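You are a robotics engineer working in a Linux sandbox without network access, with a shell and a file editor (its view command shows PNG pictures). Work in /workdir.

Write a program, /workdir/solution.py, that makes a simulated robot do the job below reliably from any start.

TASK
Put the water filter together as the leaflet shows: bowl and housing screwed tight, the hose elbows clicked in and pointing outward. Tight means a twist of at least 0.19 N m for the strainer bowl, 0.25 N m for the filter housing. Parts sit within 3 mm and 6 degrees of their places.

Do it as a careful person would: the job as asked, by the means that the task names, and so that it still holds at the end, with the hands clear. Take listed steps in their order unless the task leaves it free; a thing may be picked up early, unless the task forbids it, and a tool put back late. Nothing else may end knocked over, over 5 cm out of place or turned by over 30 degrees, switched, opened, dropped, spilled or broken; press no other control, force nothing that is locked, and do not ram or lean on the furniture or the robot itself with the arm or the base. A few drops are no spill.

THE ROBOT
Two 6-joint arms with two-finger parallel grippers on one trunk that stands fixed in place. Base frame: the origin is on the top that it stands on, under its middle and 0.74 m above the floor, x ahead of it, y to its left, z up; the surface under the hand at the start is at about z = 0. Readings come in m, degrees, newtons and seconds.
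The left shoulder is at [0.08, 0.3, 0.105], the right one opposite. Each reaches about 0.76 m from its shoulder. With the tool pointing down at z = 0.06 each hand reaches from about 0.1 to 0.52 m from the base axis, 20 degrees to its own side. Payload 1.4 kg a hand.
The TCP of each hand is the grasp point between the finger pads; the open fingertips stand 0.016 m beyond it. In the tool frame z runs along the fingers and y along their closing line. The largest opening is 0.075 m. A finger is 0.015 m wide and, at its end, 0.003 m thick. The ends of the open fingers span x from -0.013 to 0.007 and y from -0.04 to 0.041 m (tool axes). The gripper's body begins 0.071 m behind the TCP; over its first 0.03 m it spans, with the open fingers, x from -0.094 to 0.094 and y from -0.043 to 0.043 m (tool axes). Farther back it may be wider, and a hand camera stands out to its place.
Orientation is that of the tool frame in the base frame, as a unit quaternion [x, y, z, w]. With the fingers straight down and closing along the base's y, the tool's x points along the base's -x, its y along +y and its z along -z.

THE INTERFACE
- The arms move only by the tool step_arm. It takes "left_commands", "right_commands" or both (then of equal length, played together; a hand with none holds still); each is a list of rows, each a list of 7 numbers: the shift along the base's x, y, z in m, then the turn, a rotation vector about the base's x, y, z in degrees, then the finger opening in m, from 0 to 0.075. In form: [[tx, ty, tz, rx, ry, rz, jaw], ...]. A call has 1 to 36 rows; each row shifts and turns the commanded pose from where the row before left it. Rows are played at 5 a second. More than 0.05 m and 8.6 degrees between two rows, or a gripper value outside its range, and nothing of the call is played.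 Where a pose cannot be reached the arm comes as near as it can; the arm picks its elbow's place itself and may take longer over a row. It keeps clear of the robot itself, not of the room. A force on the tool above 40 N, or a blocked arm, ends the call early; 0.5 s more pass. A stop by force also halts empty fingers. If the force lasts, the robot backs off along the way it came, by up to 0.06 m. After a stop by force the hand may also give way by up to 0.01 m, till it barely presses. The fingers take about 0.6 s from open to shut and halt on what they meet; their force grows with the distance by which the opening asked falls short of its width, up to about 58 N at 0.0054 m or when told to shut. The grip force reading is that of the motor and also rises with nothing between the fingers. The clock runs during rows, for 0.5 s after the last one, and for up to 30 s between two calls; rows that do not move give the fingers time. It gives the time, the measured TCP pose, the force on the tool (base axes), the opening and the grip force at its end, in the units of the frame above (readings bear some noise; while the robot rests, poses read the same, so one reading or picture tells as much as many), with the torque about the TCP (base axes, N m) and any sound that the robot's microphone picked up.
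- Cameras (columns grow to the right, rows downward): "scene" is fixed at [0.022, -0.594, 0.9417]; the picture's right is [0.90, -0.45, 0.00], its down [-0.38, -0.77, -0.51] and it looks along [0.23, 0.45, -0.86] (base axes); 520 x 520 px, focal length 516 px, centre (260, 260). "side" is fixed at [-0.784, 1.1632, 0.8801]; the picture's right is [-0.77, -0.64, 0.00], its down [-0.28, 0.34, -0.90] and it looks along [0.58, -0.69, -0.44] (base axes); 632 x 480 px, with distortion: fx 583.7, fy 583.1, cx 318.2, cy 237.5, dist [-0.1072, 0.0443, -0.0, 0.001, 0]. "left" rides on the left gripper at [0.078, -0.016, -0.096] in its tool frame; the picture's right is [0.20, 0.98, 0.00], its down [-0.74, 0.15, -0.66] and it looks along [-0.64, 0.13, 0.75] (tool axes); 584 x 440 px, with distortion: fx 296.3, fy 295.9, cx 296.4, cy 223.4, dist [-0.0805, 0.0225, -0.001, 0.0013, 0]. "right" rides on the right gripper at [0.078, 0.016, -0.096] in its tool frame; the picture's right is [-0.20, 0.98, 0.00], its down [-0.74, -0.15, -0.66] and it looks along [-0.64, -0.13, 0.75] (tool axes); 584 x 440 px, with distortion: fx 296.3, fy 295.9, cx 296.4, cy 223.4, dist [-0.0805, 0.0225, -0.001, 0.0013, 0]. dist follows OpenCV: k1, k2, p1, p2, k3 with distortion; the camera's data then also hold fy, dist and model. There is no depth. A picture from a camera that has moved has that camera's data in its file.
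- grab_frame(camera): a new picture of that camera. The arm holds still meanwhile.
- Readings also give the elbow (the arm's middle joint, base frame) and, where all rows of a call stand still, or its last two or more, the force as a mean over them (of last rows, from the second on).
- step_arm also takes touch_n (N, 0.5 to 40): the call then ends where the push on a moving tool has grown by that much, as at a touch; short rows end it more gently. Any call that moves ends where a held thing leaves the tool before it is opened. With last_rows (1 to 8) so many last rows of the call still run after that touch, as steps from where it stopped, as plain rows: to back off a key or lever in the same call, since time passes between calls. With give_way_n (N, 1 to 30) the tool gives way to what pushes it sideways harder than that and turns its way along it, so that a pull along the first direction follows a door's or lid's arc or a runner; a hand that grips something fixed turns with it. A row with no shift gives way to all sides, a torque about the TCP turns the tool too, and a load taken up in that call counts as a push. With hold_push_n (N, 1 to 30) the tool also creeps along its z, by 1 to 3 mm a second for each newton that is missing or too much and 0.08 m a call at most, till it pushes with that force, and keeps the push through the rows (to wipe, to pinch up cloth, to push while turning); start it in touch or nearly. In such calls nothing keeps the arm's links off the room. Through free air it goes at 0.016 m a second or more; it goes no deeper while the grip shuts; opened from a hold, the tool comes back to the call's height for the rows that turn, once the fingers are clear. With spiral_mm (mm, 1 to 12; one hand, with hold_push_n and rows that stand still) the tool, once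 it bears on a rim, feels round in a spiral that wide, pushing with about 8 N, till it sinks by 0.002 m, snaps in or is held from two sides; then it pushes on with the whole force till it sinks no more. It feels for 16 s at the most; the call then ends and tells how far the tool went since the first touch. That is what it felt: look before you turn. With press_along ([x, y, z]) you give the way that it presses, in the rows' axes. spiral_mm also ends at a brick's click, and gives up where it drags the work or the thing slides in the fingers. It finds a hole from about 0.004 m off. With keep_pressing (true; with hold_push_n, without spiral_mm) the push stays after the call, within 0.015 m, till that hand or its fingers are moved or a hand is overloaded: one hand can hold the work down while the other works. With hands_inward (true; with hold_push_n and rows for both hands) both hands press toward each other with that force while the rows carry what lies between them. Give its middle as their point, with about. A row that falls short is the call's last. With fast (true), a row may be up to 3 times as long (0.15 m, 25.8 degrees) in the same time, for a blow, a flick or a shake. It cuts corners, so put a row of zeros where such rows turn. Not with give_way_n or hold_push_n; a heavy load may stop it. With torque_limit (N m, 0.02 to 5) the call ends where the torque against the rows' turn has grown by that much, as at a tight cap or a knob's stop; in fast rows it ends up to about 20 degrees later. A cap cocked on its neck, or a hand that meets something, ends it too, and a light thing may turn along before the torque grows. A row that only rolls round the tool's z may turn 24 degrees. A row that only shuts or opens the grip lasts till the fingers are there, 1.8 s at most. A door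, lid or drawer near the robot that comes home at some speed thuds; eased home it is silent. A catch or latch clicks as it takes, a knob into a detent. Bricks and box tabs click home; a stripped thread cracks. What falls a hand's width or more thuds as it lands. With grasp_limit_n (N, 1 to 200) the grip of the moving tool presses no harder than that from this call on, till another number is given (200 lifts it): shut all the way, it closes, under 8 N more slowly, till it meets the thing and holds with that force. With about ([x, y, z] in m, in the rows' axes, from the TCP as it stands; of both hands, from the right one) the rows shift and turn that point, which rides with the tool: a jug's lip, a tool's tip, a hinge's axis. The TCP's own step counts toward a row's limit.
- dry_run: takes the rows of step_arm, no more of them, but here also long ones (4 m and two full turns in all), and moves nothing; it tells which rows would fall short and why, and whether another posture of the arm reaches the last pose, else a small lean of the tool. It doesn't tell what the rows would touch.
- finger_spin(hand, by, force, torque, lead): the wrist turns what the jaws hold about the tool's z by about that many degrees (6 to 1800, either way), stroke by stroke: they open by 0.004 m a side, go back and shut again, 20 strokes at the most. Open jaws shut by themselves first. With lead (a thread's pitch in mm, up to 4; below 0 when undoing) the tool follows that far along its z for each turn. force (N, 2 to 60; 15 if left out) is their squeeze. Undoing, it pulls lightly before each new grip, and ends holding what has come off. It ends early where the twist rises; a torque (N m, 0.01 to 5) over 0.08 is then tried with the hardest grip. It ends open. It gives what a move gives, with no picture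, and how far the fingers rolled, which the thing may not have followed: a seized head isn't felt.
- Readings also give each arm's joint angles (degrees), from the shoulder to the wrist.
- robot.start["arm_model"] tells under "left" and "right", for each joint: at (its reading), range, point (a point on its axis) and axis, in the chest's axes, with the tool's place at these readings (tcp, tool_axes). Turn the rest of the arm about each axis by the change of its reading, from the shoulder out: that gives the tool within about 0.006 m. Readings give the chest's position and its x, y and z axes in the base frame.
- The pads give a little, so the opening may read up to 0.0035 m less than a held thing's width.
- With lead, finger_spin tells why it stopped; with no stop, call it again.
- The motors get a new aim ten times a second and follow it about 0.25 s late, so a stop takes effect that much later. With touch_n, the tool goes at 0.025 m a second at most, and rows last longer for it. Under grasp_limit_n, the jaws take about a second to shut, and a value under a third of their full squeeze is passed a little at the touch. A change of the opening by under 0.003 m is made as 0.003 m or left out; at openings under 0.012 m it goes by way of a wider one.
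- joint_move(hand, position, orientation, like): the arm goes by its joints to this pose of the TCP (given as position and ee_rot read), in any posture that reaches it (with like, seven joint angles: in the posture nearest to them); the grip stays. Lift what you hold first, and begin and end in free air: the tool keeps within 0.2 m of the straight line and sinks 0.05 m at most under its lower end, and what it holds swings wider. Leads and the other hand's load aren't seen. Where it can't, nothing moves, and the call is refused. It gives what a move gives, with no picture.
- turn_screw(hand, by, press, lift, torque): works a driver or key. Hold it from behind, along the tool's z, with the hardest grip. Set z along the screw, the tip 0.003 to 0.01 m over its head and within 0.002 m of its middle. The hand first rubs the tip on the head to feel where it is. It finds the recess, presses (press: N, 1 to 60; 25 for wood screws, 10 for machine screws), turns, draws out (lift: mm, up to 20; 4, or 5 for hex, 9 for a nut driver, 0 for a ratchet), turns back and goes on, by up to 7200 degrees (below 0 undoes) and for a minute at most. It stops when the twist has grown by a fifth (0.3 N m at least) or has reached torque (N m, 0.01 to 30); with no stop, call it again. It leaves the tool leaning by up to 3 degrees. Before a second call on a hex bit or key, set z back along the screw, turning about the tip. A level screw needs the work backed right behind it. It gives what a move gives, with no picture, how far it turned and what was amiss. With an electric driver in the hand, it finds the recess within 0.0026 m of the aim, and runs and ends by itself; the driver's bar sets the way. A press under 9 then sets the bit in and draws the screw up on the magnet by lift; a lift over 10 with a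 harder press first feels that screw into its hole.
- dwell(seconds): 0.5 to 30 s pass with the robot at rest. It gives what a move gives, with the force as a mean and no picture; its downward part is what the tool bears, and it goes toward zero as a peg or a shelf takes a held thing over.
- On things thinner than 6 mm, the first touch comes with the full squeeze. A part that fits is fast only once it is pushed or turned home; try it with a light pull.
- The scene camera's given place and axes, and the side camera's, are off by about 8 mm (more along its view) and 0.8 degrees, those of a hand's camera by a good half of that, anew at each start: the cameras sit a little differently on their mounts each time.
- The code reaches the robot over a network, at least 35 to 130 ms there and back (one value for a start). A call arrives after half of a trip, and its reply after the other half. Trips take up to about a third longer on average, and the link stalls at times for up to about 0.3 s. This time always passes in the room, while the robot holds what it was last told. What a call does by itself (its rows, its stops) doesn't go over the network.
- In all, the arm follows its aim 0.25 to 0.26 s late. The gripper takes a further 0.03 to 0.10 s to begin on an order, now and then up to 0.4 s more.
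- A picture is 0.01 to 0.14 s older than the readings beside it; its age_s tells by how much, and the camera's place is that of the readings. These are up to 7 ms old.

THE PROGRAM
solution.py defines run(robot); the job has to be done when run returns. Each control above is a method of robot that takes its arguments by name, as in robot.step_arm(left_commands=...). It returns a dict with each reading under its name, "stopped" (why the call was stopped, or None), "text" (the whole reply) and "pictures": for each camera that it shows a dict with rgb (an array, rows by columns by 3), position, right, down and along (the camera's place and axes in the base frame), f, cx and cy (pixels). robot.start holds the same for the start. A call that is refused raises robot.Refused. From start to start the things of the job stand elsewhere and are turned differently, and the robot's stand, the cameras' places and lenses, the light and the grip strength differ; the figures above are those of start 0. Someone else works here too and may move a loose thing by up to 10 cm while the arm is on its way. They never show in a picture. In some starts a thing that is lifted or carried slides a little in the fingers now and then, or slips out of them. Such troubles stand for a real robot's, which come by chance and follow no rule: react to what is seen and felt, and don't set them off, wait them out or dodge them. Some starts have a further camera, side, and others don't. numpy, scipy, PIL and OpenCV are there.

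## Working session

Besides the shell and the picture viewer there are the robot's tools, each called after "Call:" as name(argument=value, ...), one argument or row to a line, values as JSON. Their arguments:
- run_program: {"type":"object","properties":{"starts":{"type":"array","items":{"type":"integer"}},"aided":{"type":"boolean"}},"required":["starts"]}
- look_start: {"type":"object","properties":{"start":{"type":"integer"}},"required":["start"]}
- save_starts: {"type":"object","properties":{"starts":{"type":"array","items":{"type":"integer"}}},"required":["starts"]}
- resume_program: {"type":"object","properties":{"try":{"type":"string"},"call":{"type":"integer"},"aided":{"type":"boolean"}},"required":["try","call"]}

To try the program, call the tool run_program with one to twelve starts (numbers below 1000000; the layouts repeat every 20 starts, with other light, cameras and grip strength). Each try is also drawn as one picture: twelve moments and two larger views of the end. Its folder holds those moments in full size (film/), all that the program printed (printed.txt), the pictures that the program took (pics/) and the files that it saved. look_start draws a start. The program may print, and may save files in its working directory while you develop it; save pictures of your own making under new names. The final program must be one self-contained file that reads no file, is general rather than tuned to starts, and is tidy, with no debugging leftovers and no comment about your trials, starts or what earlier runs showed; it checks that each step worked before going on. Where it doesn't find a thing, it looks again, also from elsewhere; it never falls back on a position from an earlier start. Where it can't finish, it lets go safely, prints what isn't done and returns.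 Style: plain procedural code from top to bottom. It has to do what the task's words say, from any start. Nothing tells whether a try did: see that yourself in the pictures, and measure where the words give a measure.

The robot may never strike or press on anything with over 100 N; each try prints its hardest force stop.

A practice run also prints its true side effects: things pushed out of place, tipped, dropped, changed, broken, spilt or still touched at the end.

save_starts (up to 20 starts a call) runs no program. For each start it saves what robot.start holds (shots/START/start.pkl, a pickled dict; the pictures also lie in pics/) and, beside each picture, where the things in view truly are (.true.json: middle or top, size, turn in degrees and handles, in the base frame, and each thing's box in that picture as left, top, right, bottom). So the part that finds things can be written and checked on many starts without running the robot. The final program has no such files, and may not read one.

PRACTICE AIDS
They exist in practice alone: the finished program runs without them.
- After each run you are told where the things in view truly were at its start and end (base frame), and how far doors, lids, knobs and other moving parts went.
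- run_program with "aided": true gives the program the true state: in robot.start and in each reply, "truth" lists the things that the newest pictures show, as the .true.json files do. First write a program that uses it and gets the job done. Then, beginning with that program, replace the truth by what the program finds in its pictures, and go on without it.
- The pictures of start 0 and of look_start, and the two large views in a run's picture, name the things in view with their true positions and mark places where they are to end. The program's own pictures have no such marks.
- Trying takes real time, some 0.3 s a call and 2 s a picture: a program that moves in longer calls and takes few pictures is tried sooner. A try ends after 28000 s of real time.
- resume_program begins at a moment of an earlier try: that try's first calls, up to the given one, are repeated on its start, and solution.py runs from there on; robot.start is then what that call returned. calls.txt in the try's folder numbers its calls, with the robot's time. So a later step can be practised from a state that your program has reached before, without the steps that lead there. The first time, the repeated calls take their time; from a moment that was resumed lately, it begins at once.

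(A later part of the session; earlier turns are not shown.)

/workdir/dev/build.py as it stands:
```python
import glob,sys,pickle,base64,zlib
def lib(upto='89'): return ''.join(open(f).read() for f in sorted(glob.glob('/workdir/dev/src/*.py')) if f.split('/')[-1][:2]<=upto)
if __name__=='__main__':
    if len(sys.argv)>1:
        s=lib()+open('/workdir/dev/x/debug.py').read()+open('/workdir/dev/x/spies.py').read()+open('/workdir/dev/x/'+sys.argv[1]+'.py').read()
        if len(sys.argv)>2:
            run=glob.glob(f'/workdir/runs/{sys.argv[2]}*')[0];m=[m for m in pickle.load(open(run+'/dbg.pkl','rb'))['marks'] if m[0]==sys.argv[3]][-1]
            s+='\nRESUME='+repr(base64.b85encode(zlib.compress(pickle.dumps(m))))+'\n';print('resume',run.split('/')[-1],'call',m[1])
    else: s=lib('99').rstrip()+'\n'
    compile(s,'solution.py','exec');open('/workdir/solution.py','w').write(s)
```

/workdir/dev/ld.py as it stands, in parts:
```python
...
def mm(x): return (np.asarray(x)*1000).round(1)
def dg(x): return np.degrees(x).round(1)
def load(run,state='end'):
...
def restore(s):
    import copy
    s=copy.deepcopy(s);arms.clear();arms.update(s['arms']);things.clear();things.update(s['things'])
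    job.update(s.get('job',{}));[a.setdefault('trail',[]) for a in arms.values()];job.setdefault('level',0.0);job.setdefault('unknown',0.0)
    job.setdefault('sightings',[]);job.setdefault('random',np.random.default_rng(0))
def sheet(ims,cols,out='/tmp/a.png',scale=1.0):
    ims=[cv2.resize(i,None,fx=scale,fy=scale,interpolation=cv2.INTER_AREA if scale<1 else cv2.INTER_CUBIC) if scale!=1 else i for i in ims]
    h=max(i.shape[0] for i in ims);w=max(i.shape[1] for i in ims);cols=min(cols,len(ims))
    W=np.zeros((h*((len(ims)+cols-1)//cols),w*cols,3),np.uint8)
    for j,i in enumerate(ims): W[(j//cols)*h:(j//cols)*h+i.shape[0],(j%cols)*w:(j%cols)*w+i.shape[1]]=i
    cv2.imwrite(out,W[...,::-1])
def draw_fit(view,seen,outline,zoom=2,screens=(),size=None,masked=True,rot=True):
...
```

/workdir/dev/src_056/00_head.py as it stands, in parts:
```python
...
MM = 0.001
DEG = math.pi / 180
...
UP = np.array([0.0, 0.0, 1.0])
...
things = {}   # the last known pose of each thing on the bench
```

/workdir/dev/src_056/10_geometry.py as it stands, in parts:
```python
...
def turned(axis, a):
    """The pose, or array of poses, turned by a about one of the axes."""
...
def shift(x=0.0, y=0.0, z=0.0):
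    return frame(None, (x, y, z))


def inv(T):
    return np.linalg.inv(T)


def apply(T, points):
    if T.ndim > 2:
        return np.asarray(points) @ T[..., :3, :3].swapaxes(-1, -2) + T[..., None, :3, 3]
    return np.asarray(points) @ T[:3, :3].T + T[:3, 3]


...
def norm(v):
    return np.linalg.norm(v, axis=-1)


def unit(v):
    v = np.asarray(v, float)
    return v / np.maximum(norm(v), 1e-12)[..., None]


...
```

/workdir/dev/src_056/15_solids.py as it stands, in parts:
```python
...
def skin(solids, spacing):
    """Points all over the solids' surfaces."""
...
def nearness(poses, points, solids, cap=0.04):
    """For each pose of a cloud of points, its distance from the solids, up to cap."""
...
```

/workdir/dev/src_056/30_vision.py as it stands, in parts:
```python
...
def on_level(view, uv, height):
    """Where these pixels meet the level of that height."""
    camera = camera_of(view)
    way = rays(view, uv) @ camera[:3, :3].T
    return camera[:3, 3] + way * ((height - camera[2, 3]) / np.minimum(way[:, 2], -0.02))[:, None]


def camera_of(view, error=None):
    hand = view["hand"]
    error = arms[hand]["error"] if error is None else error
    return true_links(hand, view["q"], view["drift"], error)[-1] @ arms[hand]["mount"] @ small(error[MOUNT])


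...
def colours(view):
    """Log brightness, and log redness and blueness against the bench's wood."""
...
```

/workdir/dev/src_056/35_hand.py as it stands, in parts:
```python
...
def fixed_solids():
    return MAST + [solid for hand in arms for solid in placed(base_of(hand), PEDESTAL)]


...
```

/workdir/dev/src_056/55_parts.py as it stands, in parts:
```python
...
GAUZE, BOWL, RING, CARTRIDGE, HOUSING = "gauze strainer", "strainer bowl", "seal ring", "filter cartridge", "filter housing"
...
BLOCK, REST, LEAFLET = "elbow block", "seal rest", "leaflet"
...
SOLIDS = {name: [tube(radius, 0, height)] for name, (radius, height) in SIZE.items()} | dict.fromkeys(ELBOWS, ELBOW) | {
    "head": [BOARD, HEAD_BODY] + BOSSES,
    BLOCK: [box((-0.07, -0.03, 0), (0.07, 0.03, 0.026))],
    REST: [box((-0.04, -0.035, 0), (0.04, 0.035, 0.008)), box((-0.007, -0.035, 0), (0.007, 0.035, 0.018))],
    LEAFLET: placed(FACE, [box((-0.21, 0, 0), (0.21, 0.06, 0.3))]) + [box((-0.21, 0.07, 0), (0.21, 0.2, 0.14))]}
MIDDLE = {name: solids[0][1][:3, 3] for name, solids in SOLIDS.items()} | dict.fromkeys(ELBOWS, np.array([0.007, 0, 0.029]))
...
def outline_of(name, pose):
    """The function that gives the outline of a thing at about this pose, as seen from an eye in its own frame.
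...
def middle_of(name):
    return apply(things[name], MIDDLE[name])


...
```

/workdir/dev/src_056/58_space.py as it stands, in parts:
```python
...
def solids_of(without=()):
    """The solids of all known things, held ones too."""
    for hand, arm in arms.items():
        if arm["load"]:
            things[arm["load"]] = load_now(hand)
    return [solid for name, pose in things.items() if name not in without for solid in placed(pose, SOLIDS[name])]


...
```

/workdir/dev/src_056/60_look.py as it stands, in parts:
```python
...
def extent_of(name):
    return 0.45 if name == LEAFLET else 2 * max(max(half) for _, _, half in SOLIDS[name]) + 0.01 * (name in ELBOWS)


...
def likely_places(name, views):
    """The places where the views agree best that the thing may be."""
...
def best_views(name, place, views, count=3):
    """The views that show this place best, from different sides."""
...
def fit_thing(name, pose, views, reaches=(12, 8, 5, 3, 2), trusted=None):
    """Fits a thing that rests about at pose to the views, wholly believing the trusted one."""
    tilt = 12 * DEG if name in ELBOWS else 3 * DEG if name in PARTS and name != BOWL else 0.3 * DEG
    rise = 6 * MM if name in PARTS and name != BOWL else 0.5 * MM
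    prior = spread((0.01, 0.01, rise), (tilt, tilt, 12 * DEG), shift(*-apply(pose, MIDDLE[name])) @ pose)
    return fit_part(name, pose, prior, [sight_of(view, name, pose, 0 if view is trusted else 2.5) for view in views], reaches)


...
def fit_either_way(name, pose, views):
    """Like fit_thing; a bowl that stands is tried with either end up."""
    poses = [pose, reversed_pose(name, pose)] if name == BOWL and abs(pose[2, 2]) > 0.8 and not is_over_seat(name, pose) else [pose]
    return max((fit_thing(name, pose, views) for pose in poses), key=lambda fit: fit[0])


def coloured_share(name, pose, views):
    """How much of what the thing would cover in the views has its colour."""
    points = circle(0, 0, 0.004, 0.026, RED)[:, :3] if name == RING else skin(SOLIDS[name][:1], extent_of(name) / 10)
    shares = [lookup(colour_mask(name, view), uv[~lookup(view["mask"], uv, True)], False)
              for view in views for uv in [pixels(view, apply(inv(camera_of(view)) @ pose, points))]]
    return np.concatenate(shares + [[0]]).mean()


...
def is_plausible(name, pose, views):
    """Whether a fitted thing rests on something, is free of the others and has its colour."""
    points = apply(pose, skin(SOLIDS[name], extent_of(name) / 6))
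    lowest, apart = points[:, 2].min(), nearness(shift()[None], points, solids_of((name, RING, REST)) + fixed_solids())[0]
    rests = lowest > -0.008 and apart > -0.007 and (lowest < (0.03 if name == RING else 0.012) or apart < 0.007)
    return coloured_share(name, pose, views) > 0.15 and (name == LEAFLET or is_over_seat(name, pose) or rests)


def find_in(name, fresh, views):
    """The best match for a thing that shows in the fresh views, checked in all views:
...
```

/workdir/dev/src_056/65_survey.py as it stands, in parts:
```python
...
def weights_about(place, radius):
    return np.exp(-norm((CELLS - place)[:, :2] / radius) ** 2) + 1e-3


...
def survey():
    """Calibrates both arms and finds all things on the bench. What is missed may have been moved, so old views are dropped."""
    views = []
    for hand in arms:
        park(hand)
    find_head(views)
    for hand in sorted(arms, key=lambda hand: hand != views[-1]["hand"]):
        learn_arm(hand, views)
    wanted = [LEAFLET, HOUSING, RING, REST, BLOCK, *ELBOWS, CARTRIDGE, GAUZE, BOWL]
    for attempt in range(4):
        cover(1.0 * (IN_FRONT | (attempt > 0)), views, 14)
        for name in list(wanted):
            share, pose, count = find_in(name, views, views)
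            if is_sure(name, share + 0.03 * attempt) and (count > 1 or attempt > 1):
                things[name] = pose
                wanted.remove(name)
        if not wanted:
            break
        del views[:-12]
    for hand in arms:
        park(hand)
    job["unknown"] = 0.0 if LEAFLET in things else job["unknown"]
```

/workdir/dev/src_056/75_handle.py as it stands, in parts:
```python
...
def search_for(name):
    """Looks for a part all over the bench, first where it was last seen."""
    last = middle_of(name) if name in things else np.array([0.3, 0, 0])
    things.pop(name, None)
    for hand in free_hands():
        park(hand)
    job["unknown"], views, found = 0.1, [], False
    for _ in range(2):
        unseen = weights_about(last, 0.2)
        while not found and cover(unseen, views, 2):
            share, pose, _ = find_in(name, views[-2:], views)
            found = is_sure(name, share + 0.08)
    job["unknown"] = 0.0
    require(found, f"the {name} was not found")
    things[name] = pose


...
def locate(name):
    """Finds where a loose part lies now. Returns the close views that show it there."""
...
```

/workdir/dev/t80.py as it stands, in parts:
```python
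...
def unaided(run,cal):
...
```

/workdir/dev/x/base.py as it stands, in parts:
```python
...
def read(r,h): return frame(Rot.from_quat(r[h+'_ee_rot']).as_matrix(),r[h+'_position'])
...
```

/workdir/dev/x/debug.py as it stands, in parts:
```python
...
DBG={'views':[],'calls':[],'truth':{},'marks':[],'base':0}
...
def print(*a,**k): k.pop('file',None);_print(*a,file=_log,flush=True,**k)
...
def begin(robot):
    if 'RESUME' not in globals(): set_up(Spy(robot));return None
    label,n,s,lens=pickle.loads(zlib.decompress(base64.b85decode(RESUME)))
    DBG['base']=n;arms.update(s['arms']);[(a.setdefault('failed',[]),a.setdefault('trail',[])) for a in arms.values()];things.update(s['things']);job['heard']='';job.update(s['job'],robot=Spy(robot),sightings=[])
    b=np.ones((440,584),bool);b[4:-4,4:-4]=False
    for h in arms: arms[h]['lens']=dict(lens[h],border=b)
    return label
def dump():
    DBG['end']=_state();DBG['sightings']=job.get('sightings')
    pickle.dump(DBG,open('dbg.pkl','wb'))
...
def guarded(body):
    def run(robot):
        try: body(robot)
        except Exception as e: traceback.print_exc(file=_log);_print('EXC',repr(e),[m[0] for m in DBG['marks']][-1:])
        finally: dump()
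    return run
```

```bash
cd /workdir/dev; cat > t81.py <<'E'
from t80 import *
import ld
V=unaided('065_start439','066_start439');true=dict(things);things.pop(BOWL)
a=[v for v in V if v['n']<=152];n1=len(a)-14
f=ld.fit_either_way
def g(name,pose,checks):
    r=f(name,pose,checks)
    if r[0]>0.4: print('  ',round(r[0],2),mm(apply(r[1],MIDDLE[name])),r[1][:3,2].round(1),[v['n'] for v in checks],is_plausible(name,r[1],checks))
    return r
ld.fit_either_way=g
for views in (a[:n1],a[n1-12:]):
    print(find_in(BOWL,views,views)[0]);print(mm(likely_places(BOWL,views)).tolist())
for v in V:
    if v['n']>=214: print(v['n'],v['hand'],mm(camera_of(v)[:3,3]),mm(on_level(v,[[296,120]],0.02)))
E
python3 t81.py; cat src/58_space.py
```

```text
   0.68 [153.6 206.3  24.1] [-0.8  0.6  0. ] [102, 81, 7] True
   0.72 [  63.7 -234.9   23.6] [ 0.1  1.  -0. ] [98, 22, 65] False
   0.51 [ 488.  -273.5   28.9] [-0. -0.  1.] [31, 104, 65] False
   0.56 [ 476.5 -291.1   24. ] [ 0.1  1.  -0. ] [31, 104, 65] False
   0.56 [ 74.2 214.4  24. ] [ 1. -0. -0.] [102] False
   0.48 [ 85.1 228.3  24. ] [0.1 1.  0. ] [102, 85] False
0.6798245614035088
[[79.4, -210.5, 19.3], [164.7, 192.8, 19.3], [482.7, -48.5, 19.3], [470.9, -130.3, 19.3], [462.1, -260.6, 19.3], [419.0, 12.7, 19.3], [219.2, -52.0, 19.3], [555.6, -3.1, 19.3], [368.8, 53.2, 19.3], [479.8, 269.9, 19.3], [496.6, 206.3, 19.3], [68.2, -33.2, 19.3], [98.7, 196.9, 19.3], [277.5, -54.2, 19.3], [108.0, -38.5, 19.3], [66.0, 36.5, 19.3]]
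   0.48 [ 209.9 -409.4   28.7] [ 0. -0.  1.] [89, 108, 134] False
   0.7 [153.6 204.8  24. ] [-0.8  0.6  0. ] [102, 127, 81] True
   0.69 [153.2 204.5  24. ] [-0.8  0.6  0. ] [102, 127, 81] True
   0.42 [  47.8 -218.3   23.9] [ 1.  -0.1 -0. ] [138, 148, 98] False
   0.52 [129.6 195.4  29.3] [-0. -0.  1.] [102, 127, 81] True
   0.43 [  46.5 -217.5   23.9] [-1.   0.1 -0. ] [138, 148, 98] False
   0.69 [  56.7 -228.2   23.8] [0.1 1.  0. ] [138, 148, 98] False
   0.5 [ 467.4 -409.1   24. ] [ 0.1  1.  -0. ] [152, 89, 91] False
   0.69 [  56.6 -228.9   23.9] [0.1 1.  0. ] [138, 148, 98] False
0.7017543859649122
[[157.8, 207.3, 19.3], [70.4, -229.9, 19.3], [225.9, -439.0, 19.3], [446.7, -429.0, 19.3], [458.9, 244.0, 69.3], [430.4, 702.4, 19.3], [462.1, -260.6, 19.3], [419.0, 12.7, 19.3], [157.4, 370.9, 44.3], [343.5, 98.0, 19.3], [353.0, 243.4, 19.3], [468.8, 344.5, 19.3], [288.2, 225.2, 19.3], [555.6, -3.1, 19.3], [83.3, -199.6, 19.3], [470.9, -130.3, 19.3]]
214 right [ 218.  -502.9  283.5] [[ 180.4 -526.8   20. ]]
216 right [ 191.6 -370.9  258.8] [[ 228.9 -300.5   20. ]]
220 right [ 192.7 -423.9  270.3] [[ 195.3 -434.5   20. ]]
222 right [279.5 -79.5 232. ] [[ 254.4 -159.4   20. ]]
224 right [ 164.1 -495.2  243.2] [[ 243.1 -477.8   20. ]]
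226 right [ 206.  -521.5  256.2] [[ 193.  -462.1   20. ]]
228 right [  75.9 -437.6  215.8] [[ 215.  -476.5   20. ]]
230 right [  11.2 -404.7  233.9] [[ 129.9 -439.4   20. ]]
233 right [ 236.3 -491.2  251.6] [[ 218.1 -480.8   20. ]]
236 right [ 239.5 -265.5  277.4] [[ 271.5 -189.6   20. ]]
238 right [ 190.1 -365.3  236.6] [[ 188.2 -417.4   20. ]]
241 left [ 33.7 -16.3 235. ] [[  35.3 -175.1   20. ]]
245 right [ 250.5 -474.9  251.7] [[ 267.8 -490.1   20. ]]
247 right [ 204.7 -460.6  245. ] [[ 209.6 -433.5   20. ]]
249 right [ 188.2 -448.9  277.6] [[ 175.8 -467.8   20. ]]
251 right [ 342.1 -276.9  251.1] [[ 316.  -297.6   20. ]]
254 left [261.7 450.  223.3] [[375.6 442.9  20. ]]
258 right [ 253.4 -413.3  235.3] [[ 180.9 -393.2   20. ]]
# ---------------------------------------------------------------- moving without bumping

ROOM_TO_SPARE = 0.015
TRAVEL_HEIGHT = 0.09
SLIDE = 0.018   # how far a load may have slid in the fingers unseen
PARKED = np.radians([30, -20, 12, -8, 0, 0])
JOINT_REACH = np.array([0.35, 0.35, 0.3, 0.22, 0.16, 0.11])


def solids_of(without=()):
    """The solids of all known things, held ones too."""
    for hand, arm in arms.items():
        if arm["load"]:
            things[arm["load"]] = load_now(hand)
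    return [solid for name, pose in things.items() if name not in without for solid in placed(pose, SOLIDS[name])]


def obstacles(hand, without=(), parked=False):
    """All that this arm must keep clear of, with room for what has not been found yet.
    With parked, the other arm is taken to be out of the way."""
    solids = [box((-0.5, -1.5, -0.5), (1.5, 1.5, job["level"] - 0.005))] + fixed_solids() + solids_of((*without, arms[hand]["load"]))
    solids += placed(base_of(OTHER[hand]), [tube(0.08, 0, 0.4)]) if parked else arm_solids(OTHER[hand])
    if LEAFLET not in things:
        solids += placed(shift(0.43) @ turned(Z, -90 * DEG) @ FACE, [box((-0.45, 0, -0.1), (0.45, 0.4, 0.3))])
    if job["unknown"]:
        solids.append(box((0.1, -0.7, 0), (0.8, 0.7, job["unknown"])))
    return solids


def clearance(hand, q, gap, solids, load=None, cap=0.02):
    """For each row of joint angles, how far the arm, the hand and the points of its
    load stay from the solids and from the upper arm."""
    frames = true_links(hand, q, 0.0, arms[hand]["error"])
    tool = frames[-1]
    tips = FINGER_POINTS[:, 2] > -0.01
    groups = [(tool, finger_points(side, gap)[part], pad) for side in (-1, 1) for part, pad in ((tips, -0.004), (~tips, 0.0))]
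    groups += [(tool, GRIPPER_POINTS, 0.003), (tool, skin(camera_solids(hand), 0.015), 0.006), (frames[4], LIMB_POINTS[4], 0.005)]
    groups += [] if load is None else [(tool, load, 0.0)]
    own = [nearness(inv(frames[1]) @ poses, points, LIMBS[1], cap + pad) - pad for poses, points, pad in groups]
    groups += [(frames[k], LIMB_POINTS[k], 0.008) for k in (2, 3)] + [(frames[1], UPPER_ARM_POINTS, 0.008)]
    return np.min(own + [nearness(poses, points, solids, cap + pad) - pad for poses, points, pad in groups], 0)


def load_points(hand, pad=0.0):
    arm = arms[hand]
    if not arm["load"]:
        return None
    return skin([(is_round, arm["in hand"] @ pose, half + pad) for is_round, pose, half in SOLIDS[arm["load"]]], 0.012)


def route(hand, goal, gaps, pad=0.0):
    """Joint angles to pass on a way to the goal that is clear for these finger gaps and a load larger by pad, the goal
    last; None if there is none. Away from its ends the way keeps its distance and stays above the loose parts."""
    arm, random = arms[hand], job["random"]
    solids, load = obstacles(hand), load_points(hand)
    shapes = [(gap, load) for gap in gaps] + [(gaps[0], load_points(hand, pad))] * (pad > 0)
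    hanging = np.vstack([hand_corners(hand, max(gaps))] + ([] if load is None else [load]))
    wanted, growth, slack = np.array([(TRAVEL_HEIGHT, 0.35, 0.006)] + [(ROOM_TO_SPARE, 0.1, 0.001)] * len(shapes)).T

    def room(q):
        heights = apply(tool_at(hand, q), hanging)[..., 2].min(1)
        return np.transpose([heights] + [clearance(hand, q, gap, solids, points) for gap, points in shapes])

    ends = np.array([arm["aim"], goal])
    at_ends = room(ends)
    if clearance(hand, ends[1:], gaps[-1], arm_solids(OTHER[hand]), load)[0] < ROOM_TO_SPARE / 2:
        return None

    def clear(q):
        away = norm((q[:, None] - ends) * JOINT_REACH)[..., None]
        return np.all(room(q) > np.minimum((at_ends + np.maximum(away - 0.01, 0) * growth).min(1), wanted) - slack, 1)

    def leg_is_clear(a, b):
        return clear(np.linspace(a, b, int(norm((b - a) * JOINT_REACH) / 0.008) + 3)).all()

    if leg_is_clear(*ends):
        return [goal]
    for count in (60, 200, 200):
        tools = tool_at(hand, ends)
        raised = joints_for(hand, np.array([shift(*(UP * up - back * T[:3, 2])) @ T for T in tools
                                            for up in (0, 0.03, 0.06, 0.1) for back in (0, 0.03, 0.06) if up + back]))
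        mixed = ends[0] + (ends[1] - ends[0]) * np.clip(random.uniform(-0.3, 1.3, (count, 1)), 0, 1)
        mixed[:, 1:] += (PARKED[1:] - mixed[:, 1:]) * random.uniform(0, 1, (count, 1)) * (random.random((count, 5)) < 0.8)
        nodes = np.vstack([raised, *arm["trail"], np.clip(mixed + random.normal(0, count / 1200, (count, 6)), LOW + 0.06, HIGH - 0.06)])
        nodes = nodes[joint_margin(nodes) > 2 * DEG]
        nodes = np.vstack([ends, nodes[clear(nodes)]])
        cost = norm((nodes[:, None] - nodes) * JOINT_REACH) + 0.04
        cost[0, 1] = cost[1, 0] = np.inf
        checked = set()
        for _ in range(2 * count):
            before = dijkstra(cost, indices=0, return_predecessors=True)[1]
            if before[1] < 0:
                break
            way = [1]
            while way[0] != 0:
                way.insert(0, before[way[0]])
            for a, b in zip(way, way[1:]):
                if (a, b) not in checked and not leg_is_clear(nodes[a], nodes[b]):
                    cost[a, b] = cost[b, a] = np.inf
                    break
                checked.add((a, b))
            else:
                return list(nodes[way[1:]])
    return None


def go(hand, goal, jaw=None):
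    """Takes the arm to these joint angles by a clear way; the jaws take their new opening
    where there is most room. Tells whether it got there."""
    arm = arms[hand]
    gaps = [arm["gap"]] + [jaw] * (jaw is not None and abs(jaw - arm["gap"]) > 0.002)
    stops = joint_margin(goal) > 0 and (arm["load"] and route(hand, goal, gaps, 0.012) or route(hand, goal, gaps))
    if not stops:
        return False
    stops = [arm["aim"]] + stops
    arm["trail"] = (arm["trail"] + stops[:-1])[-8:]
    path = stops[:1] + [q for a, b in zip(stops, stops[1:]) for q in joint_line(hand, a, b)]
    if len(gaps) > 1:
        room = np.min([clearance(hand, np.array(path), gap, obstacles(hand)) for gap in np.linspace(*gaps, 4)], 0)
        k = room.argmax()
        if k and play(hand, path[1:k + 1])["cut"]:
            return False
        set_jaw(hand, jaw, grasp_limit_n=30)
        path = path[k:]
    cut = play(hand, path, rest=3)["cut"]
    mend_aim(hand)
    return not cut


def park(hand):
    s = SIDE[hand]
    goal = PARKED * [s, 1, 1, 1, s, s]
    return abs(arms[hand]["aim"] - goal).max() < 2 * DEG or go(hand, goal)


def make_way(hand):
    """Parks the other arm, if need be after this one. Tells whether it is out of the way."""
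    return park(OTHER[hand]) or park(hand) and park(OTHER[hand])
```

```bash
cd /workdir/dev; grep -n "def fixed_solids" -B12 -A14 src/*.py; cat > t82.py <<'E'
from t80 import *
import ld
V=unaided('065_start439','066_start439');true=dict(things);things.pop(BOWL);things.pop(HOUSING)
a=[v for v in V if v['n']<=152];n1=len(a)-14
f=ld.fit_either_way
def g(name,pose,checks):
    r=f(name,pose,checks);pts=apply(r[1], skin(SOLIDS[name], extent_of(name) / 6))
    if r[0]>0.45: print('  ',round(r[0],2),mm(apply(r[1],MIDDLE[name])),r[1][:3,2].round(1),[v['n'] for v in checks],is_plausible(name,r[1],checks),'col',round(coloured_share(name,r[1],checks),2),'apart',mm(nearness(shift()[None], pts, solids_of((name, RING, REST)) + fixed_solids())[0]))
    return r
ld.fit_either_way=g
for views in (a[:n1],a[n1-12:]):
    print(find_in(BOWL,views,views)[0])
E
python3 t82.py
```

```text
src/35_hand.py-62-
src/35_hand.py-63-
src/35_hand.py-64-def limb_solids(hand):
src/35_hand.py-65-    arm = arms[hand]
src/35_hand.py-66-    frames = true_links(hand, arm["q"], arm["drift"], arm["error"])
src/35_hand.py-67-    return [solid for k in LIMBS for solid in placed(frames[k], LIMBS[k])]
src/35_hand.py-68-
src/35_hand.py-69-
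src/35_hand.py-70-def arm_solids(hand):
src/35_hand.py-71-    return limb_solids(hand) + placed(tool_now(hand), hand_solids(hand, arms[hand]["gap"]))
src/35_hand.py-72-
src/35_hand.py-73-
src/35_hand.py:74:def fixed_solids():
src/35_hand.py-75-    return MAST + [solid for hand in arms for solid in placed(base_of(hand), PEDESTAL)]
src/35_hand.py-76-
src/35_hand.py-77-
src/35_hand.py-78-def hand_mask(view, margin=4):
src/35_hand.py-79-    """The pixels that the camera's own hand covers, and the picture's rim."""
src/35_hand.py-80-    mask = np.zeros(view["border"].shape, np.uint8)
src/35_hand.py-81-    back = inv(mount_of(view["hand"]))
src/35_hand.py-82-    pieces = []
src/35_hand.py-83-    for side in (-1, 1):
src/35_hand.py-84-        corners = finger_corners(side, view["gap"])
src/35_hand.py-85-        pieces += [corners[k:k + 2].reshape(-1, 3) for k in range(len(corners) - 1)]
src/35_hand.py-86-    half = max(view["gap"] / 2 + 0.027, 0.05)
src/35_hand.py-87-    for y in np.linspace(-half, half, 5)[:-1]:
src/35_hand.py-88-        pieces.append(np.array([[x, y + dy, z] for x in (-0.094, 0.006) for dy in (0, half / 2) for z in (-0.069, -0.1)]))
   0.73 [ 180.7 -419.7   24.2] [-0.1  1.  -0. ] [91, 108, 89] True col 0.21 apart 40.0
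   0.73 [ 180.7 -419.7   24.1] [-0.1  1.  -0. ] [91, 108, 89] True col 0.21 apart 40.0
   0.64 [ 186.3 -463.8   24.2] [-0.2  1.   0. ] [91, 108] True col 0.16 apart 40.0
   0.48 [ 184.  -408.4   23.8] [ 1.   0.1 -0. ] [91, 108, 89] True col 0.26 apart 40.0
   0.54 [ 195.  -463.8   29. ] [0. 0. 1.] [91, 108] True col 0.15 apart 40.0
   0.46 [ 184.5 -408.4   23.8] [ 1.   0.1 -0. ] [91, 108, 89] True col 0.27 apart 40.0
   0.5 [ 189.8 -409.2   29. ] [0. 0. 1.] [91, 108, 89] True col 0.21 apart 40.0
   0.74 [ 180.7 -419.7   24.2] [-0.1  1.  -0. ] [91, 108, 89] True col 0.21 apart 40.0
   0.48 [ 205.9 -405.9   28.7] [-0.  0.  1.] [89, 108, 91] True col 0.16 apart 40.0
   0.46 [ 184.9 -408.    23.8] [ 1.   0.1 -0. ] [91, 108, 89] True col 0.27 apart 40.0
   0.68 [153.6 206.3  24.1] [-0.8  0.6  0. ] [102, 81, 7] True col 0.54 apart 21.4
   0.45 [ 188.5 -406.9   23.8] [ 1.   0.1 -0. ] [91, 108, 89] True col 0.2 apart 40.0
   0.45 [ 188.7 -407.5   23.8] [-1.  -0.1  0. ] [91, 108, 89] True col 0.2 apart 40.0
0.743455497382199
   0.76 [ 184.5 -459.5   24.4] [-0.1  1.   0. ] [91, 108, 134] True col 0.2 apart 40.0
   0.77 [ 184.3 -459.3   24.4] [-0.1  1.   0. ] [91, 108, 134] True col 0.2 apart 40.0
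   0.55 [ 196.7 -465.4   28.9] [0. 0. 1.] [91, 134, 108] True col 0.21 apart 40.0
   0.47 [ 209.5 -408.8   28.7] [ 0. -0.  1.] [89, 108, 134] True col 0.17 apart 40.0
   0.72 [ 181.7 -415.5   24.4] [-0.1  1.  -0. ] [91, 108, 134] False col 0.08 apart 40.0
   0.7 [153.6 204.8  24. ] [-0.8  0.6  0. ] [102, 127, 81] True col 0.55 apart 21.4
   0.69 [153.2 204.5  24. ] [-0.8  0.6  0. ] [102, 127, 81] True col 0.56 apart 20.9
   0.49 [ 189.6 -406.8   29. ] [-0.  0.  1.] [91, 108, 134] True col 0.18 apart 40.0
   0.52 [129.6 195.4  29.3] [-0. -0.  1.] [102, 127, 81] True col 0.49 apart 9.9
   0.73 [ 181.4 -415.6   24.4] [-0.1  1.  -0. ] [91, 108, 134] False col 0.09 apart 40.0
0.7721518987341772
```

```bash
cd /workdir/dev; sed 's/;things.pop(HOUSING)//' t82.py > t83.py; python3 t83.py; grep -n "PEDESTAL =" -A2 src/*.py; cat > t84.py <<'E'
from ld import *
from multiprocessing import Pool
def one(r):
    try: D,V=load(r)
    except Exception as e: return None
    ms=[m for m in D['marks'] if m[0]=='survey']
    if not ms or BOWL not in ms[0][2]['things']: return None
    restore(ms[0][2]);sv=[v for v in V if v['call']<=ms[0][1]]
    pose=things[BOWL];checks=best_views(BOWL,middle_of(BOWL),sv)
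    singles=[coloured_share(BOWL,pose,[v]) for v in checks]
    g=[m for m in D['marks'] if m[0]=='gauze strainer done'];c=None
    if g:
        cv=[v for v in V if v['call']>g[0][1]][:3]
        if len(cv)==3 and BOWL in cv[2]['state']['things']:
            restore(cv[2]['state']);c=coloured_share(BOWL,things[BOWL],cv[:2])
    restore(ms[0][2])
    return r.split('/')[-1],round(coloured_share(BOWL,pose,checks),2),np.round(singles,2),c and round(c,2),round(fit_thing(BOWL,pose,checks)[0],2),len(sv)
rs=[os.path.dirname(f) for f in sorted(glob.glob('/workdir/runs/0[4-6]*/dbg.pkl'))]
with Pool(4) as p: R=[x for x in p.map(one,rs) if x]
for x in sorted(R,key=lambda x:x[1])[:14]: print(*x)
print(len(R),sorted(float(x[3]) for x in R if x[3] is not None)[:10],sorted(float(x[4]) for x in R)[:10],sorted(x[5] for x in R))
E
python3 t84.py
```

```text
   0.68 [153.6 206.3  24.1] [-0.8  0.6  0. ] [102, 81, 7] True col 0.54 apart 21.4
   0.72 [  63.7 -234.9   23.6] [ 0.1  1.  -0. ] [98, 22, 65] False col 0.59 apart -12.2
   0.51 [ 488.  -273.5   28.9] [-0. -0.  1.] [31, 104, 65] False col 0.68 apart -29.9
   0.56 [ 476.5 -291.1   24. ] [ 0.1  1.  -0. ] [31, 104, 65] False col 0.67 apart -22.5
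   0.56 [ 74.2 214.4  24. ] [ 1. -0. -0.] [102] False col 0.61 apart -11.8
   0.48 [ 85.1 228.3  24. ] [0.1 1.  0. ] [102, 85] False col 0.74 apart -11.8
0.6798245614035088
   0.48 [ 209.9 -409.4   28.7] [ 0. -0.  1.] [89, 108, 134] False col 0.18 apart -26.0
   0.7 [153.6 204.8  24. ] [-0.8  0.6  0. ] [102, 127, 81] True col 0.55 apart 21.4
   0.69 [153.2 204.5  24. ] [-0.8  0.6  0. ] [102, 127, 81] True col 0.56 apart 20.9
   0.52 [129.6 195.4  29.3] [-0. -0.  1.] [102, 127, 81] True col 0.49 apart 9.9
   0.69 [  56.7 -228.2   23.8] [0.1 1.  0. ] [138, 148, 98] False col 0.61 apart -11.9
   0.5 [ 467.4 -409.1   24. ] [ 0.1  1.  -0. ] [152, 89, 91] False col 0.57 apart -24.4
   0.69 [  56.6 -228.9   23.9] [0.1 1.  0. ] [138, 148, 98] False col 0.61 apart -11.9
0.7017543859649122
src/35_hand.py:15:PEDESTAL = [tube(0.045, 0, 0.085), box((-0.036, -0.1, -0.02), (0.036, 0.1, 0.012))]
src/35_hand.py-16-MAST = [tube(0.058, 0, 0.075, 0.005), rod((0.005, 0, 0.05), (-0.17, 0, 0.62), 0.032)]
src/35_hand.py-17-
050_start61 0.33 [0.22 0.35 0.41] 0.57 0.77 39
055_start214 0.41 [0.5  0.34 0.38] 0.57 0.77 33
047_start58 0.43 [0.46 0.41 0.4 ] 0.55 0.76 39
055_start35 0.46 [0.45 0.51 0.4 ] 0.55 0.72 47
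050_start137 0.47 [0.4  0.46 0.55] 0.59 0.74 37
055_start29 0.47 [0.59 0.54 0.29] 0.54 0.8 39
050_start66 0.48 [0.46 0.54 0.42] 0.54 0.64 45
055_start70 0.48 [0.5  0.45 0.48] 0.6 0.74 31
047_start47 0.49 [0.6  0.45 0.42] 0.59 0.76 30
066_start439 0.49 [0.45 0.7  0.28] 0.58 0.52 45
047_start51 0.5 [0.5  0.55 0.46] 0.65 0.65 35
055_start16 0.5 [0.52 0.57 0.41] 0.64 0.76 34
055_start22 0.5 [0.49 0.43 0.58] 0.54 0.77 53
050_start70 0.51 [0.52 0.46 0.54] 0.65 0.7 31
30 [0.45, 0.5, 0.53, 0.54, 0.54, 0.54, 0.55, 0.55, 0.56, 0.56] [0.52, 0.59, 0.64, 0.65, 0.67, 0.68, 0.7, 0.7, 0.71, 0.72] [30, 31, 31, 31, 31, 31, 32, 33, 33, 34, 34, 34, 34, 35, 36, 37, 39, 39, 39, 41, 43, 45, 45, 45, 46, 46, 47, 47, 53, 59]
```

```bash
cd /workdir/dev; python3 - <<'E'
def sub(p,a,b):
    s=open(p).read();assert s.count(a)==1,(p,a);open(p,'w').write(s.replace(a,b))
sub('src/65_survey.py','''What is missed may have been moved, so old views are dropped."""''','''What is missed may have been moved, so old views are dropped.
    The bowl's faint outline also fits other things, so it waits till those are known."""''')
sub('src/65_survey.py','(count > 1 or attempt > 1):','(attempt > 1 or count > 1 and (name != BOWL or wanted == [BOWL])):')
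sub('src/75_handle.py','''    for _ in range(2):
        unseen = weights_about(last, 0.2)
        while''','''    for radius in (0.2, math.inf, 0.2, math.inf):
        unseen = weights_about(last, radius)
        while''')
E
cat > x/plant.py <<'E'
def body(robot):
    begin(robot);true=things[BOWL]
    for k,place in enumerate((middle_of(HOUSING),np.array([0.06,-0.23,0.024]),np.array([0.55,-0.2,0.024]))):
        things[BOWL]=shift(*((place-apply(true,MIDDLE[BOWL]))*[1,1,0]))@true;n=len(DBG['views'])
        locate(BOWL);print(k,'found',mm(middle_of(BOWL)-apply(true,MIDDLE[BOWL])),'views',len(DBG['views'])-n)
    _print(open('log.txt').read())
run=guarded(body)
E
python3 build.py plant 066_start439 survey
```

```text
resume 066_start439 call 121
```

Call:
resume_program(
  try="066_start439",
  call=121,
  aided=true,
)

```text
start 439: the program ran to its end; ended at 827 s after 112 calls; force stops 0; side effects: none; picture: runs/067_start439/film.png
truly, at the start (base frame, m): gauze strainer middle [0.514, 0.246, 0.02], turned 43.0 degrees; seal ring middle [0.389, -0.386, 0.02], turned 92.0 degrees; filter cartridge middle [0.429, -0.045, 0.04], turned -87.0 degrees; strainer bowl middle [0.151, 0.206, 0.024], turned -38.0 degrees; filter housing middle [0.22, -0.431, 0.029], turned -80.0 degrees; hose elbow middle [0.26, 0.227, 0.008], turned -31.0 degrees; hose elbow middle [0.278, 0.033, 0.013], turned -101.0 degrees; elbow block middle [0.425, 0.19, 0.013], turned -90.0 degrees; seal rest middle [0.389, -0.386, 0.009], turned -88.0 degrees; filter leaflet middle [0.584, -0.23, 0.133], turned -93.0 degrees
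truly, at the end (base frame, m): gauze strainer middle [0.514, 0.246, 0.02], turned 43.0 degrees; seal ring middle [0.389, -0.386, 0.02], turned 92.0 degrees; filter cartridge middle [0.429, -0.045, 0.04], turned -87.0 degrees; strainer bowl middle [0.151, 0.206, 0.024], turned -38.0 degrees; filter housing middle [0.22, -0.431, 0.029], turned -80.0 degrees; hose elbow middle [0.26, 0.227, 0.008], turned -31.0 degrees; hose elbow middle [0.278, 0.033, 0.013], turned -101.0 degrees; elbow block middle [0.425, 0.19, 0.013], turned -90.0 degrees
  find_in strainer bowl 0.00/0
  find_in strainer bowl 0.18/1
  find_in strainer bowl 0.06/2
  find_in strainer bowl 0.29/3
  find_in strainer bowl 0.54/2
  find_in strainer bowl 0.68/3
  search_for strainer bowl [154.3 205.2  24. ]
0 found [ 9.6  7.7 -0.2] views 15
  find_in strainer bowl 0.12/1
  find_in strainer bowl 0.00/0
  find_in strainer bowl 0.00/0
  find_in strainer bowl 0.66/1
  search_for strainer bowl [149.5 219.7  24. ]
1 found [ 2.5  5.9 -0.2] views 10
  find_in strainer bowl 0.00/0
  find_in strainer bowl 0.16/1
  find_in strainer bowl 0.25/2
  find_in strainer bowl 0.13/3
  find_in strainer bowl 0.20/1
  find_in strainer bowl 0.28/1
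  find_in strainer bowl 0.00/0
  search_for strainer bowl [154.4 206.6  23.9]
2 found [ 2.7  4.6 -0.2] views 17
```

```bash
cd /workdir/dev; cat > t85.py <<'E'
from ld import *
D,V=load('067_start439');ims=[]
for n,st in ((15,None),(25,None),(42,None)):
    restore(V[n-1]['state']);views=V[n-2:n];p0=things[BOWL]
    s,p=fit_either_way(BOWL,p0,views);print(mm(apply(p0,MIDDLE[BOWL])),round(s,2),mm(apply(p,MIDDLE[BOWL])),p[:3,2].round(2))
    for d in (-6,-3,3,6):
        s2,p2=fit_thing(BOWL,shift(*(np.cross(UP,p[:3,2])*d*MM))@p,views);print('   ',d,round(s2,2),mm(apply(p2,MIDDLE[BOWL])))
    for v in views: ims.append(draw_fit(v,inv(camera_of(v))@p,outline_of(BOWL,p),2,size=(420,420)))
sheet(ims,3);print('ok')
E
python3 t85.py
```

```text
[154.3 205.2  24. ] 0.64 [163.2 210.4  23.9] [-0.85  0.53  0.  ]
    -6 0.64 [163.8 211.3  23.7]
    -3 0.63 [164.  211.5  23.7]
    3 0.62 [163.8 211.3  23.7]
    6 0.66 [163.8 210.9  23.7]
[149.5 219.7  24. ] 0.66 [156.  208.7  23.8] [-0.84  0.54 -0.  ]
    -6 0.7 [156.4 208.1  23.7]
    -3 0.67 [156.4 208.1  23.7]
    3 0.72 [156.2 207.9  23.7]
    6 0.7 [156.  207.9  23.7]
[154.4 206.6  23.9] 0.66 [156.2 207.4  23.8] [-0.84  0.55  0.  ]
    -6 0.65 [156.5 207.8  23.6]
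    -3 0.65 [156.5 207.7  23.6]
    3 0.68 [156.1 207.4  23.6]
    6 0.64 [156.1 207.   23.6]
ok
```

View /tmp/a.png

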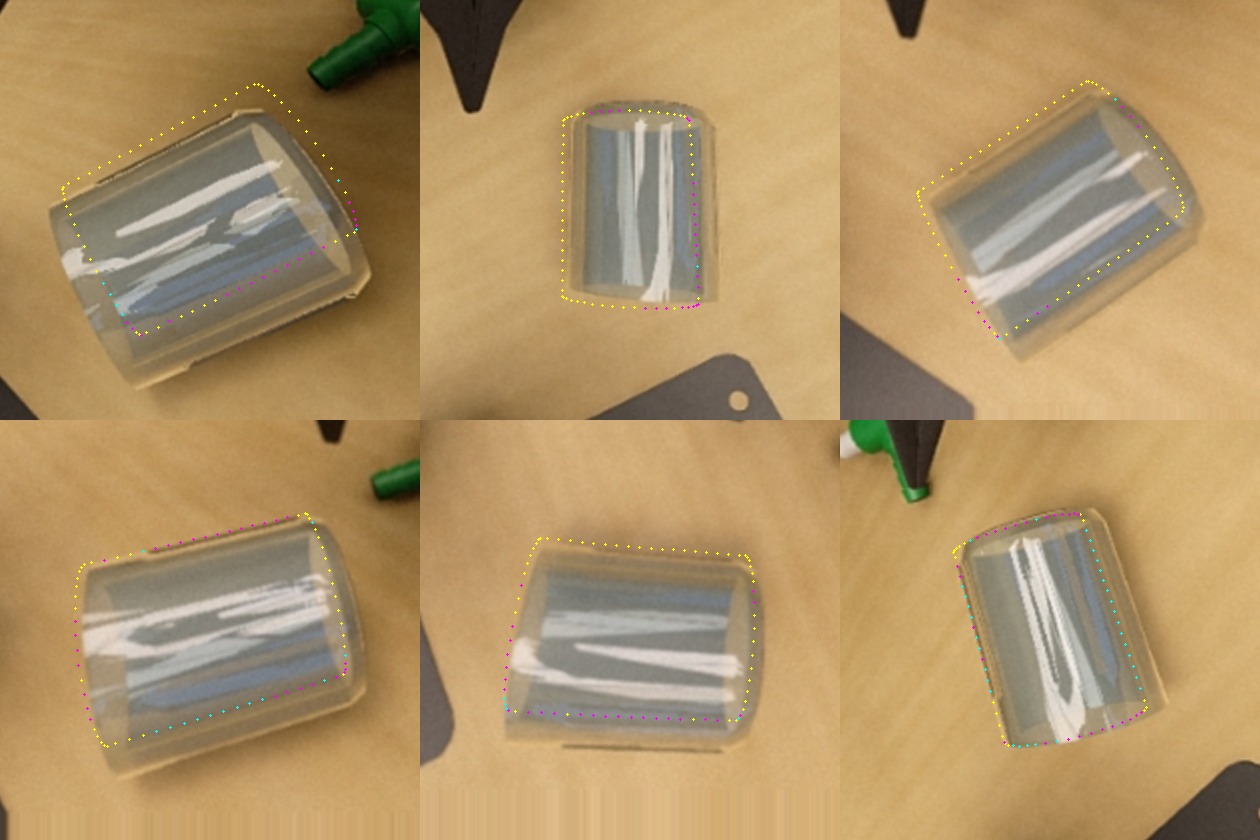

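```bash
cd /workdir/dev; cat > t86.py <<'E'
from ld import *
D,V=load('067_start439')
for n in (13,14,23,24,40,41):
    v=V[n];restore(v['state']);s,p=fit_thing(BOWL,things[BOWL],[v],trusted=v);print(n,v['hand'],dg(v['q']),mm(camera_of(v)[:3,3]),round(s,2),mm(apply(p,MIDDLE[BOWL])))
H=things['head'];print(mm(H[:3,3]),dg(np.arctan2(H[1,0],H[0,0])))
T=shift(0.35,-0.1)@turned(Z,-90*DEG);print('true bowl in my frame',mm(apply(H@inv(T),[0.151,0.206,0.024])))
E
python3 t86.py
```

```text
13 right [ 77.4  31.2 -13.5 -62.6  20.9 -19.7] [ 91.  107.  136.4] 0.69 [154.4 203.5  24.2]
14 right [ 65.6  55.  -58.1 -18.9  25.3 -80.2] [157.6 214.  229.7] 0.51 [162.5 206.2  23.9]
23 left [-7.6 -6.1 33.4 -6.8 -4.3 26.3] [142.  206.3 198.4] 0.58 [155.3 204.7  23.8]
24 left [-45.5 -20.7  38.7 -14.2  18.4  75.1] [101.1 115.3 148.9] 0.63 [156.5 207.4  23.8]
40 left [ 20.5 -13.4  43.6 -16.4 -26.5  27.9] [167.7 230.4 199.2] 0.56 [155.1 204.2  23.9]
41 right [  68.8    8.2   38.8 -108.7   13.4  -98.6] [ 95.4 110.2 178.2] 0.83 [155.2 207.9  23.8]
[ 337.6 -113.3    0. ] -93.0
true bowl in my frame [155.1 202.9  24. ]
```

```bash
cd /workdir/dev; cat > t87.py <<'E'
from ld import *
import ld
from multiprocessing import Pool
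CAPS=(9,0.6,0.5,0.42,0.35,0.28)
def capped(v,cap):
    _,red,blue=colours(v);ex=np.maximum(blue-red-cap,0)
    return dict(v,rgb=(v['rgb']*np.exp(-ex[...,None]*[0,0,1])).round().astype(np.uint8))
def truth_of(D,name):
    for v in D['views']:
        for t in v['truth'] or []:
            if t['name']==name: return t
def trial(views,p0,true,label):
    out=[]
    for cap in CAPS:
        vs=[capped(v,cap) for v in views];row=[]
        for d in (-5,0,5):
            s,p=fit_thing(BOWL,shift(*(np.cross(UP,p0[:3,2])*d*MM+(true-apply(p0,MIDDLE[BOWL]))*[1,1,0]))@p0,vs);e=apply(p,MIDDLE[BOWL])-true
            row.append((s,1000*e@unit(np.cross(UP,p[:3,2])),1000*e@p[:3,2]))
        out.append(row)
    return label,np.array(out)
def one(r):
    try: D,V=load(r)
    except Exception as e: return []
    nm=r.split('/')[-1]
    if nm.startswith('067'):
        R=[]
        for n in (15,25,42): restore(V[n-1]['state']);R.append(trial(V[n-2:n],things[BOWL],np.array([0.1551,0.2029,0.024]),nm+' close'))
        return R
    ms=[m for m in D['marks'] if m[0]=='survey'];g=[m for m in D['marks'] if m[0]=='gauze strainer done']
    if not ms or not g: return []
    cv=[v for v in V if v['call']>g[0][1]]
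    # last look before the pick: the first view with an open hand
    k=[i for i,v in enumerate(cv) if v['gap']>0.055]
    if not k or k[0]>6: return []
    restore(cv[k[0]]['state']);p0=things[BOWL];tb=[t for v in cv[:k[0]+1] for t in v['truth'] if t['name']==BOWL];tg=[t for v in cv for t in v['truth'] if t['name']==BOWL and abs(t['centre'][2]-0.071)<0.0005]
    if not tb or not tg: return []
    c=np.array(tg[-1]['centre']);true=apply(things['head']@inv(shift(c[0],c[1]-0.048)@turned(Z,-90*DEG)),tb[-1]['centre'])
    R=[trial(cv[:2],p0,true,nm+' close'),trial(cv[:k[0]+1],p0,true,nm+' all')]
    restore(ms[0][2])
    if BOWL in things and norm(middle_of(BOWL)-true)<0.015: R.append(trial(best_views(BOWL,true,[v for v in V if v['call']<=ms[0][1]]),p0,true,nm+' survey'))
    return R
if __name__=='__main__':
    rs=[os.path.dirname(f) for f in sorted(glob.glob('/workdir/runs/0[4-6]*/dbg.pkl'))]
    with Pool(4) as p: R=sum(p.map(one,rs),[])
    pickle.dump(R,open('/tmp/R.pkl','wb'))
    for kind in ('close','all','survey'):
        A=np.array([a for l,a in R if l.endswith(kind)]);print(kind,len(A))
        for i,cap in enumerate(CAPS):
            a=A[:,i];print(f'  cap {cap}: share mean {a[...,0].mean():.2f} min {a[...,0].min():.2f} p10 {np.percentile(a[...,0],10):.2f} across rms {np.sqrt((a[...,1]**2).mean()):.1f} max {abs(a[...,1]).max():.1f} spread {np.ptp(a[...,1],axis=1).max():.1f} along rms {np.sqrt((a[...,2]**2).mean()):.1f} max {abs(a[...,2]).max():.1f}')
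    for l,a in R:
        if l.startswith(('066','067')): print(l,a[:,1,0].round(2),a[:,1,1].round(1))
E
python3 t87.py
```

```text
close 24
  cap 9: share mean 0.76 min 0.59 p10 0.66 across rms 4.2 max 11.9 spread 10.2 along rms 1.7 max 5.1
  cap 0.6: share mean 0.77 min 0.61 p10 0.68 across rms 3.4 max 6.7 spread 3.3 along rms 1.8 max 5.1
  cap 0.5: share mean 0.79 min 0.63 p10 0.71 across rms 3.3 max 7.8 spread 3.8 along rms 1.7 max 4.4
  cap 0.42: share mean 0.79 min 0.64 p10 0.69 across rms 2.5 max 5.5 spread 5.4 along rms 1.5 max 3.7
  cap 0.35: share mean 0.79 min 0.53 p10 0.70 across rms 2.8 max 6.8 spread 4.4 along rms 1.4 max 3.7
  cap 0.28: share mean 0.78 min 0.23 p10 0.69 across rms 2.3 max 6.0 spread 1.6 along rms 1.2 max 3.4
all 21
  cap 9: share mean 0.73 min 0.60 p10 0.65 across rms 2.1 max 5.9 spread 5.7 along rms 2.0 max 4.2
  cap 0.6: share mean 0.73 min 0.58 p10 0.65 across rms 2.1 max 5.7 spread 5.4 along rms 2.0 max 4.0
  cap 0.5: share mean 0.73 min 0.61 p10 0.63 across rms 2.1 max 5.7 spread 6.4 along rms 2.1 max 4.0
  cap 0.42: share mean 0.72 min 0.57 p10 0.64 across rms 1.9 max 5.0 spread 6.2 along rms 2.1 max 4.9
  cap 0.35: share mean 0.73 min 0.59 p10 0.63 across rms 1.8 max 4.6 spread 5.7 along rms 1.8 max 3.6
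  cap 0.28: share mean 0.72 min 0.49 p10 0.65 across rms 1.3 max 3.4 spread 1.3 along rms 1.6 max 3.1
survey 20
  cap 9: share mean 0.74 min 0.55 p10 0.66 across rms 2.0 max 4.1 spread 2.0 along rms 2.1 max 3.9
  cap 0.6: share mean 0.74 min 0.51 p10 0.65 across rms 1.8 max 3.8 spread 1.0 along rms 2.0 max 3.8
  cap 0.5: share mean 0.75 min 0.57 p10 0.62 across rms 1.7 max 3.1 spread 0.8 along rms 1.9 max 3.3
  cap 0.42: share mean 0.75 min 0.43 p10 0.60 across rms 2.2 max 9.6 spread 7.2 along rms 1.9 max 3.4
  cap 0.35: share mean 0.76 min 0.43 p10 0.62 across rms 2.1 max 9.6 spread 7.9 along rms 1.9 max 4.2
  cap 0.28: share mean 0.72 min 0.14 p10 0.61 across rms 1.4 max 3.1 spread 2.0 along rms 1.9 max 4.5
066_start439 close [0.72 0.73 0.77 0.76 0.72 0.78] [-0.5 -1.4 -0.4 -1.3 -5.4 -1.3]
066_start439 all [0.65 0.65 0.64 0.62 0.63 0.65] [ 4.   3.5  4.3  2.7  3.1 -0.6]
066_start439 survey [0.58 0.55 0.57 0.56 0.49 0.52] [-1.1 -1.1 -1.1 -0.8 -0.4 -0.3]
067_start439 close [0.75 0.61 0.81 0.79 0.74 0.65] [-3.5 -0.7 -4.4 -3.8 -2.5  0. ]
067_start439 close [0.72 0.68 0.7  0.71 0.67 0.66] [-4.4 -4.6 -4.2 -3.8 -0.4  2. ]
067_start439 close [0.66 0.68 0.64 0.65 0.7  0.74] [-4.2 -4.1 -4.  -3.9 -3.5 -1.6]
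```

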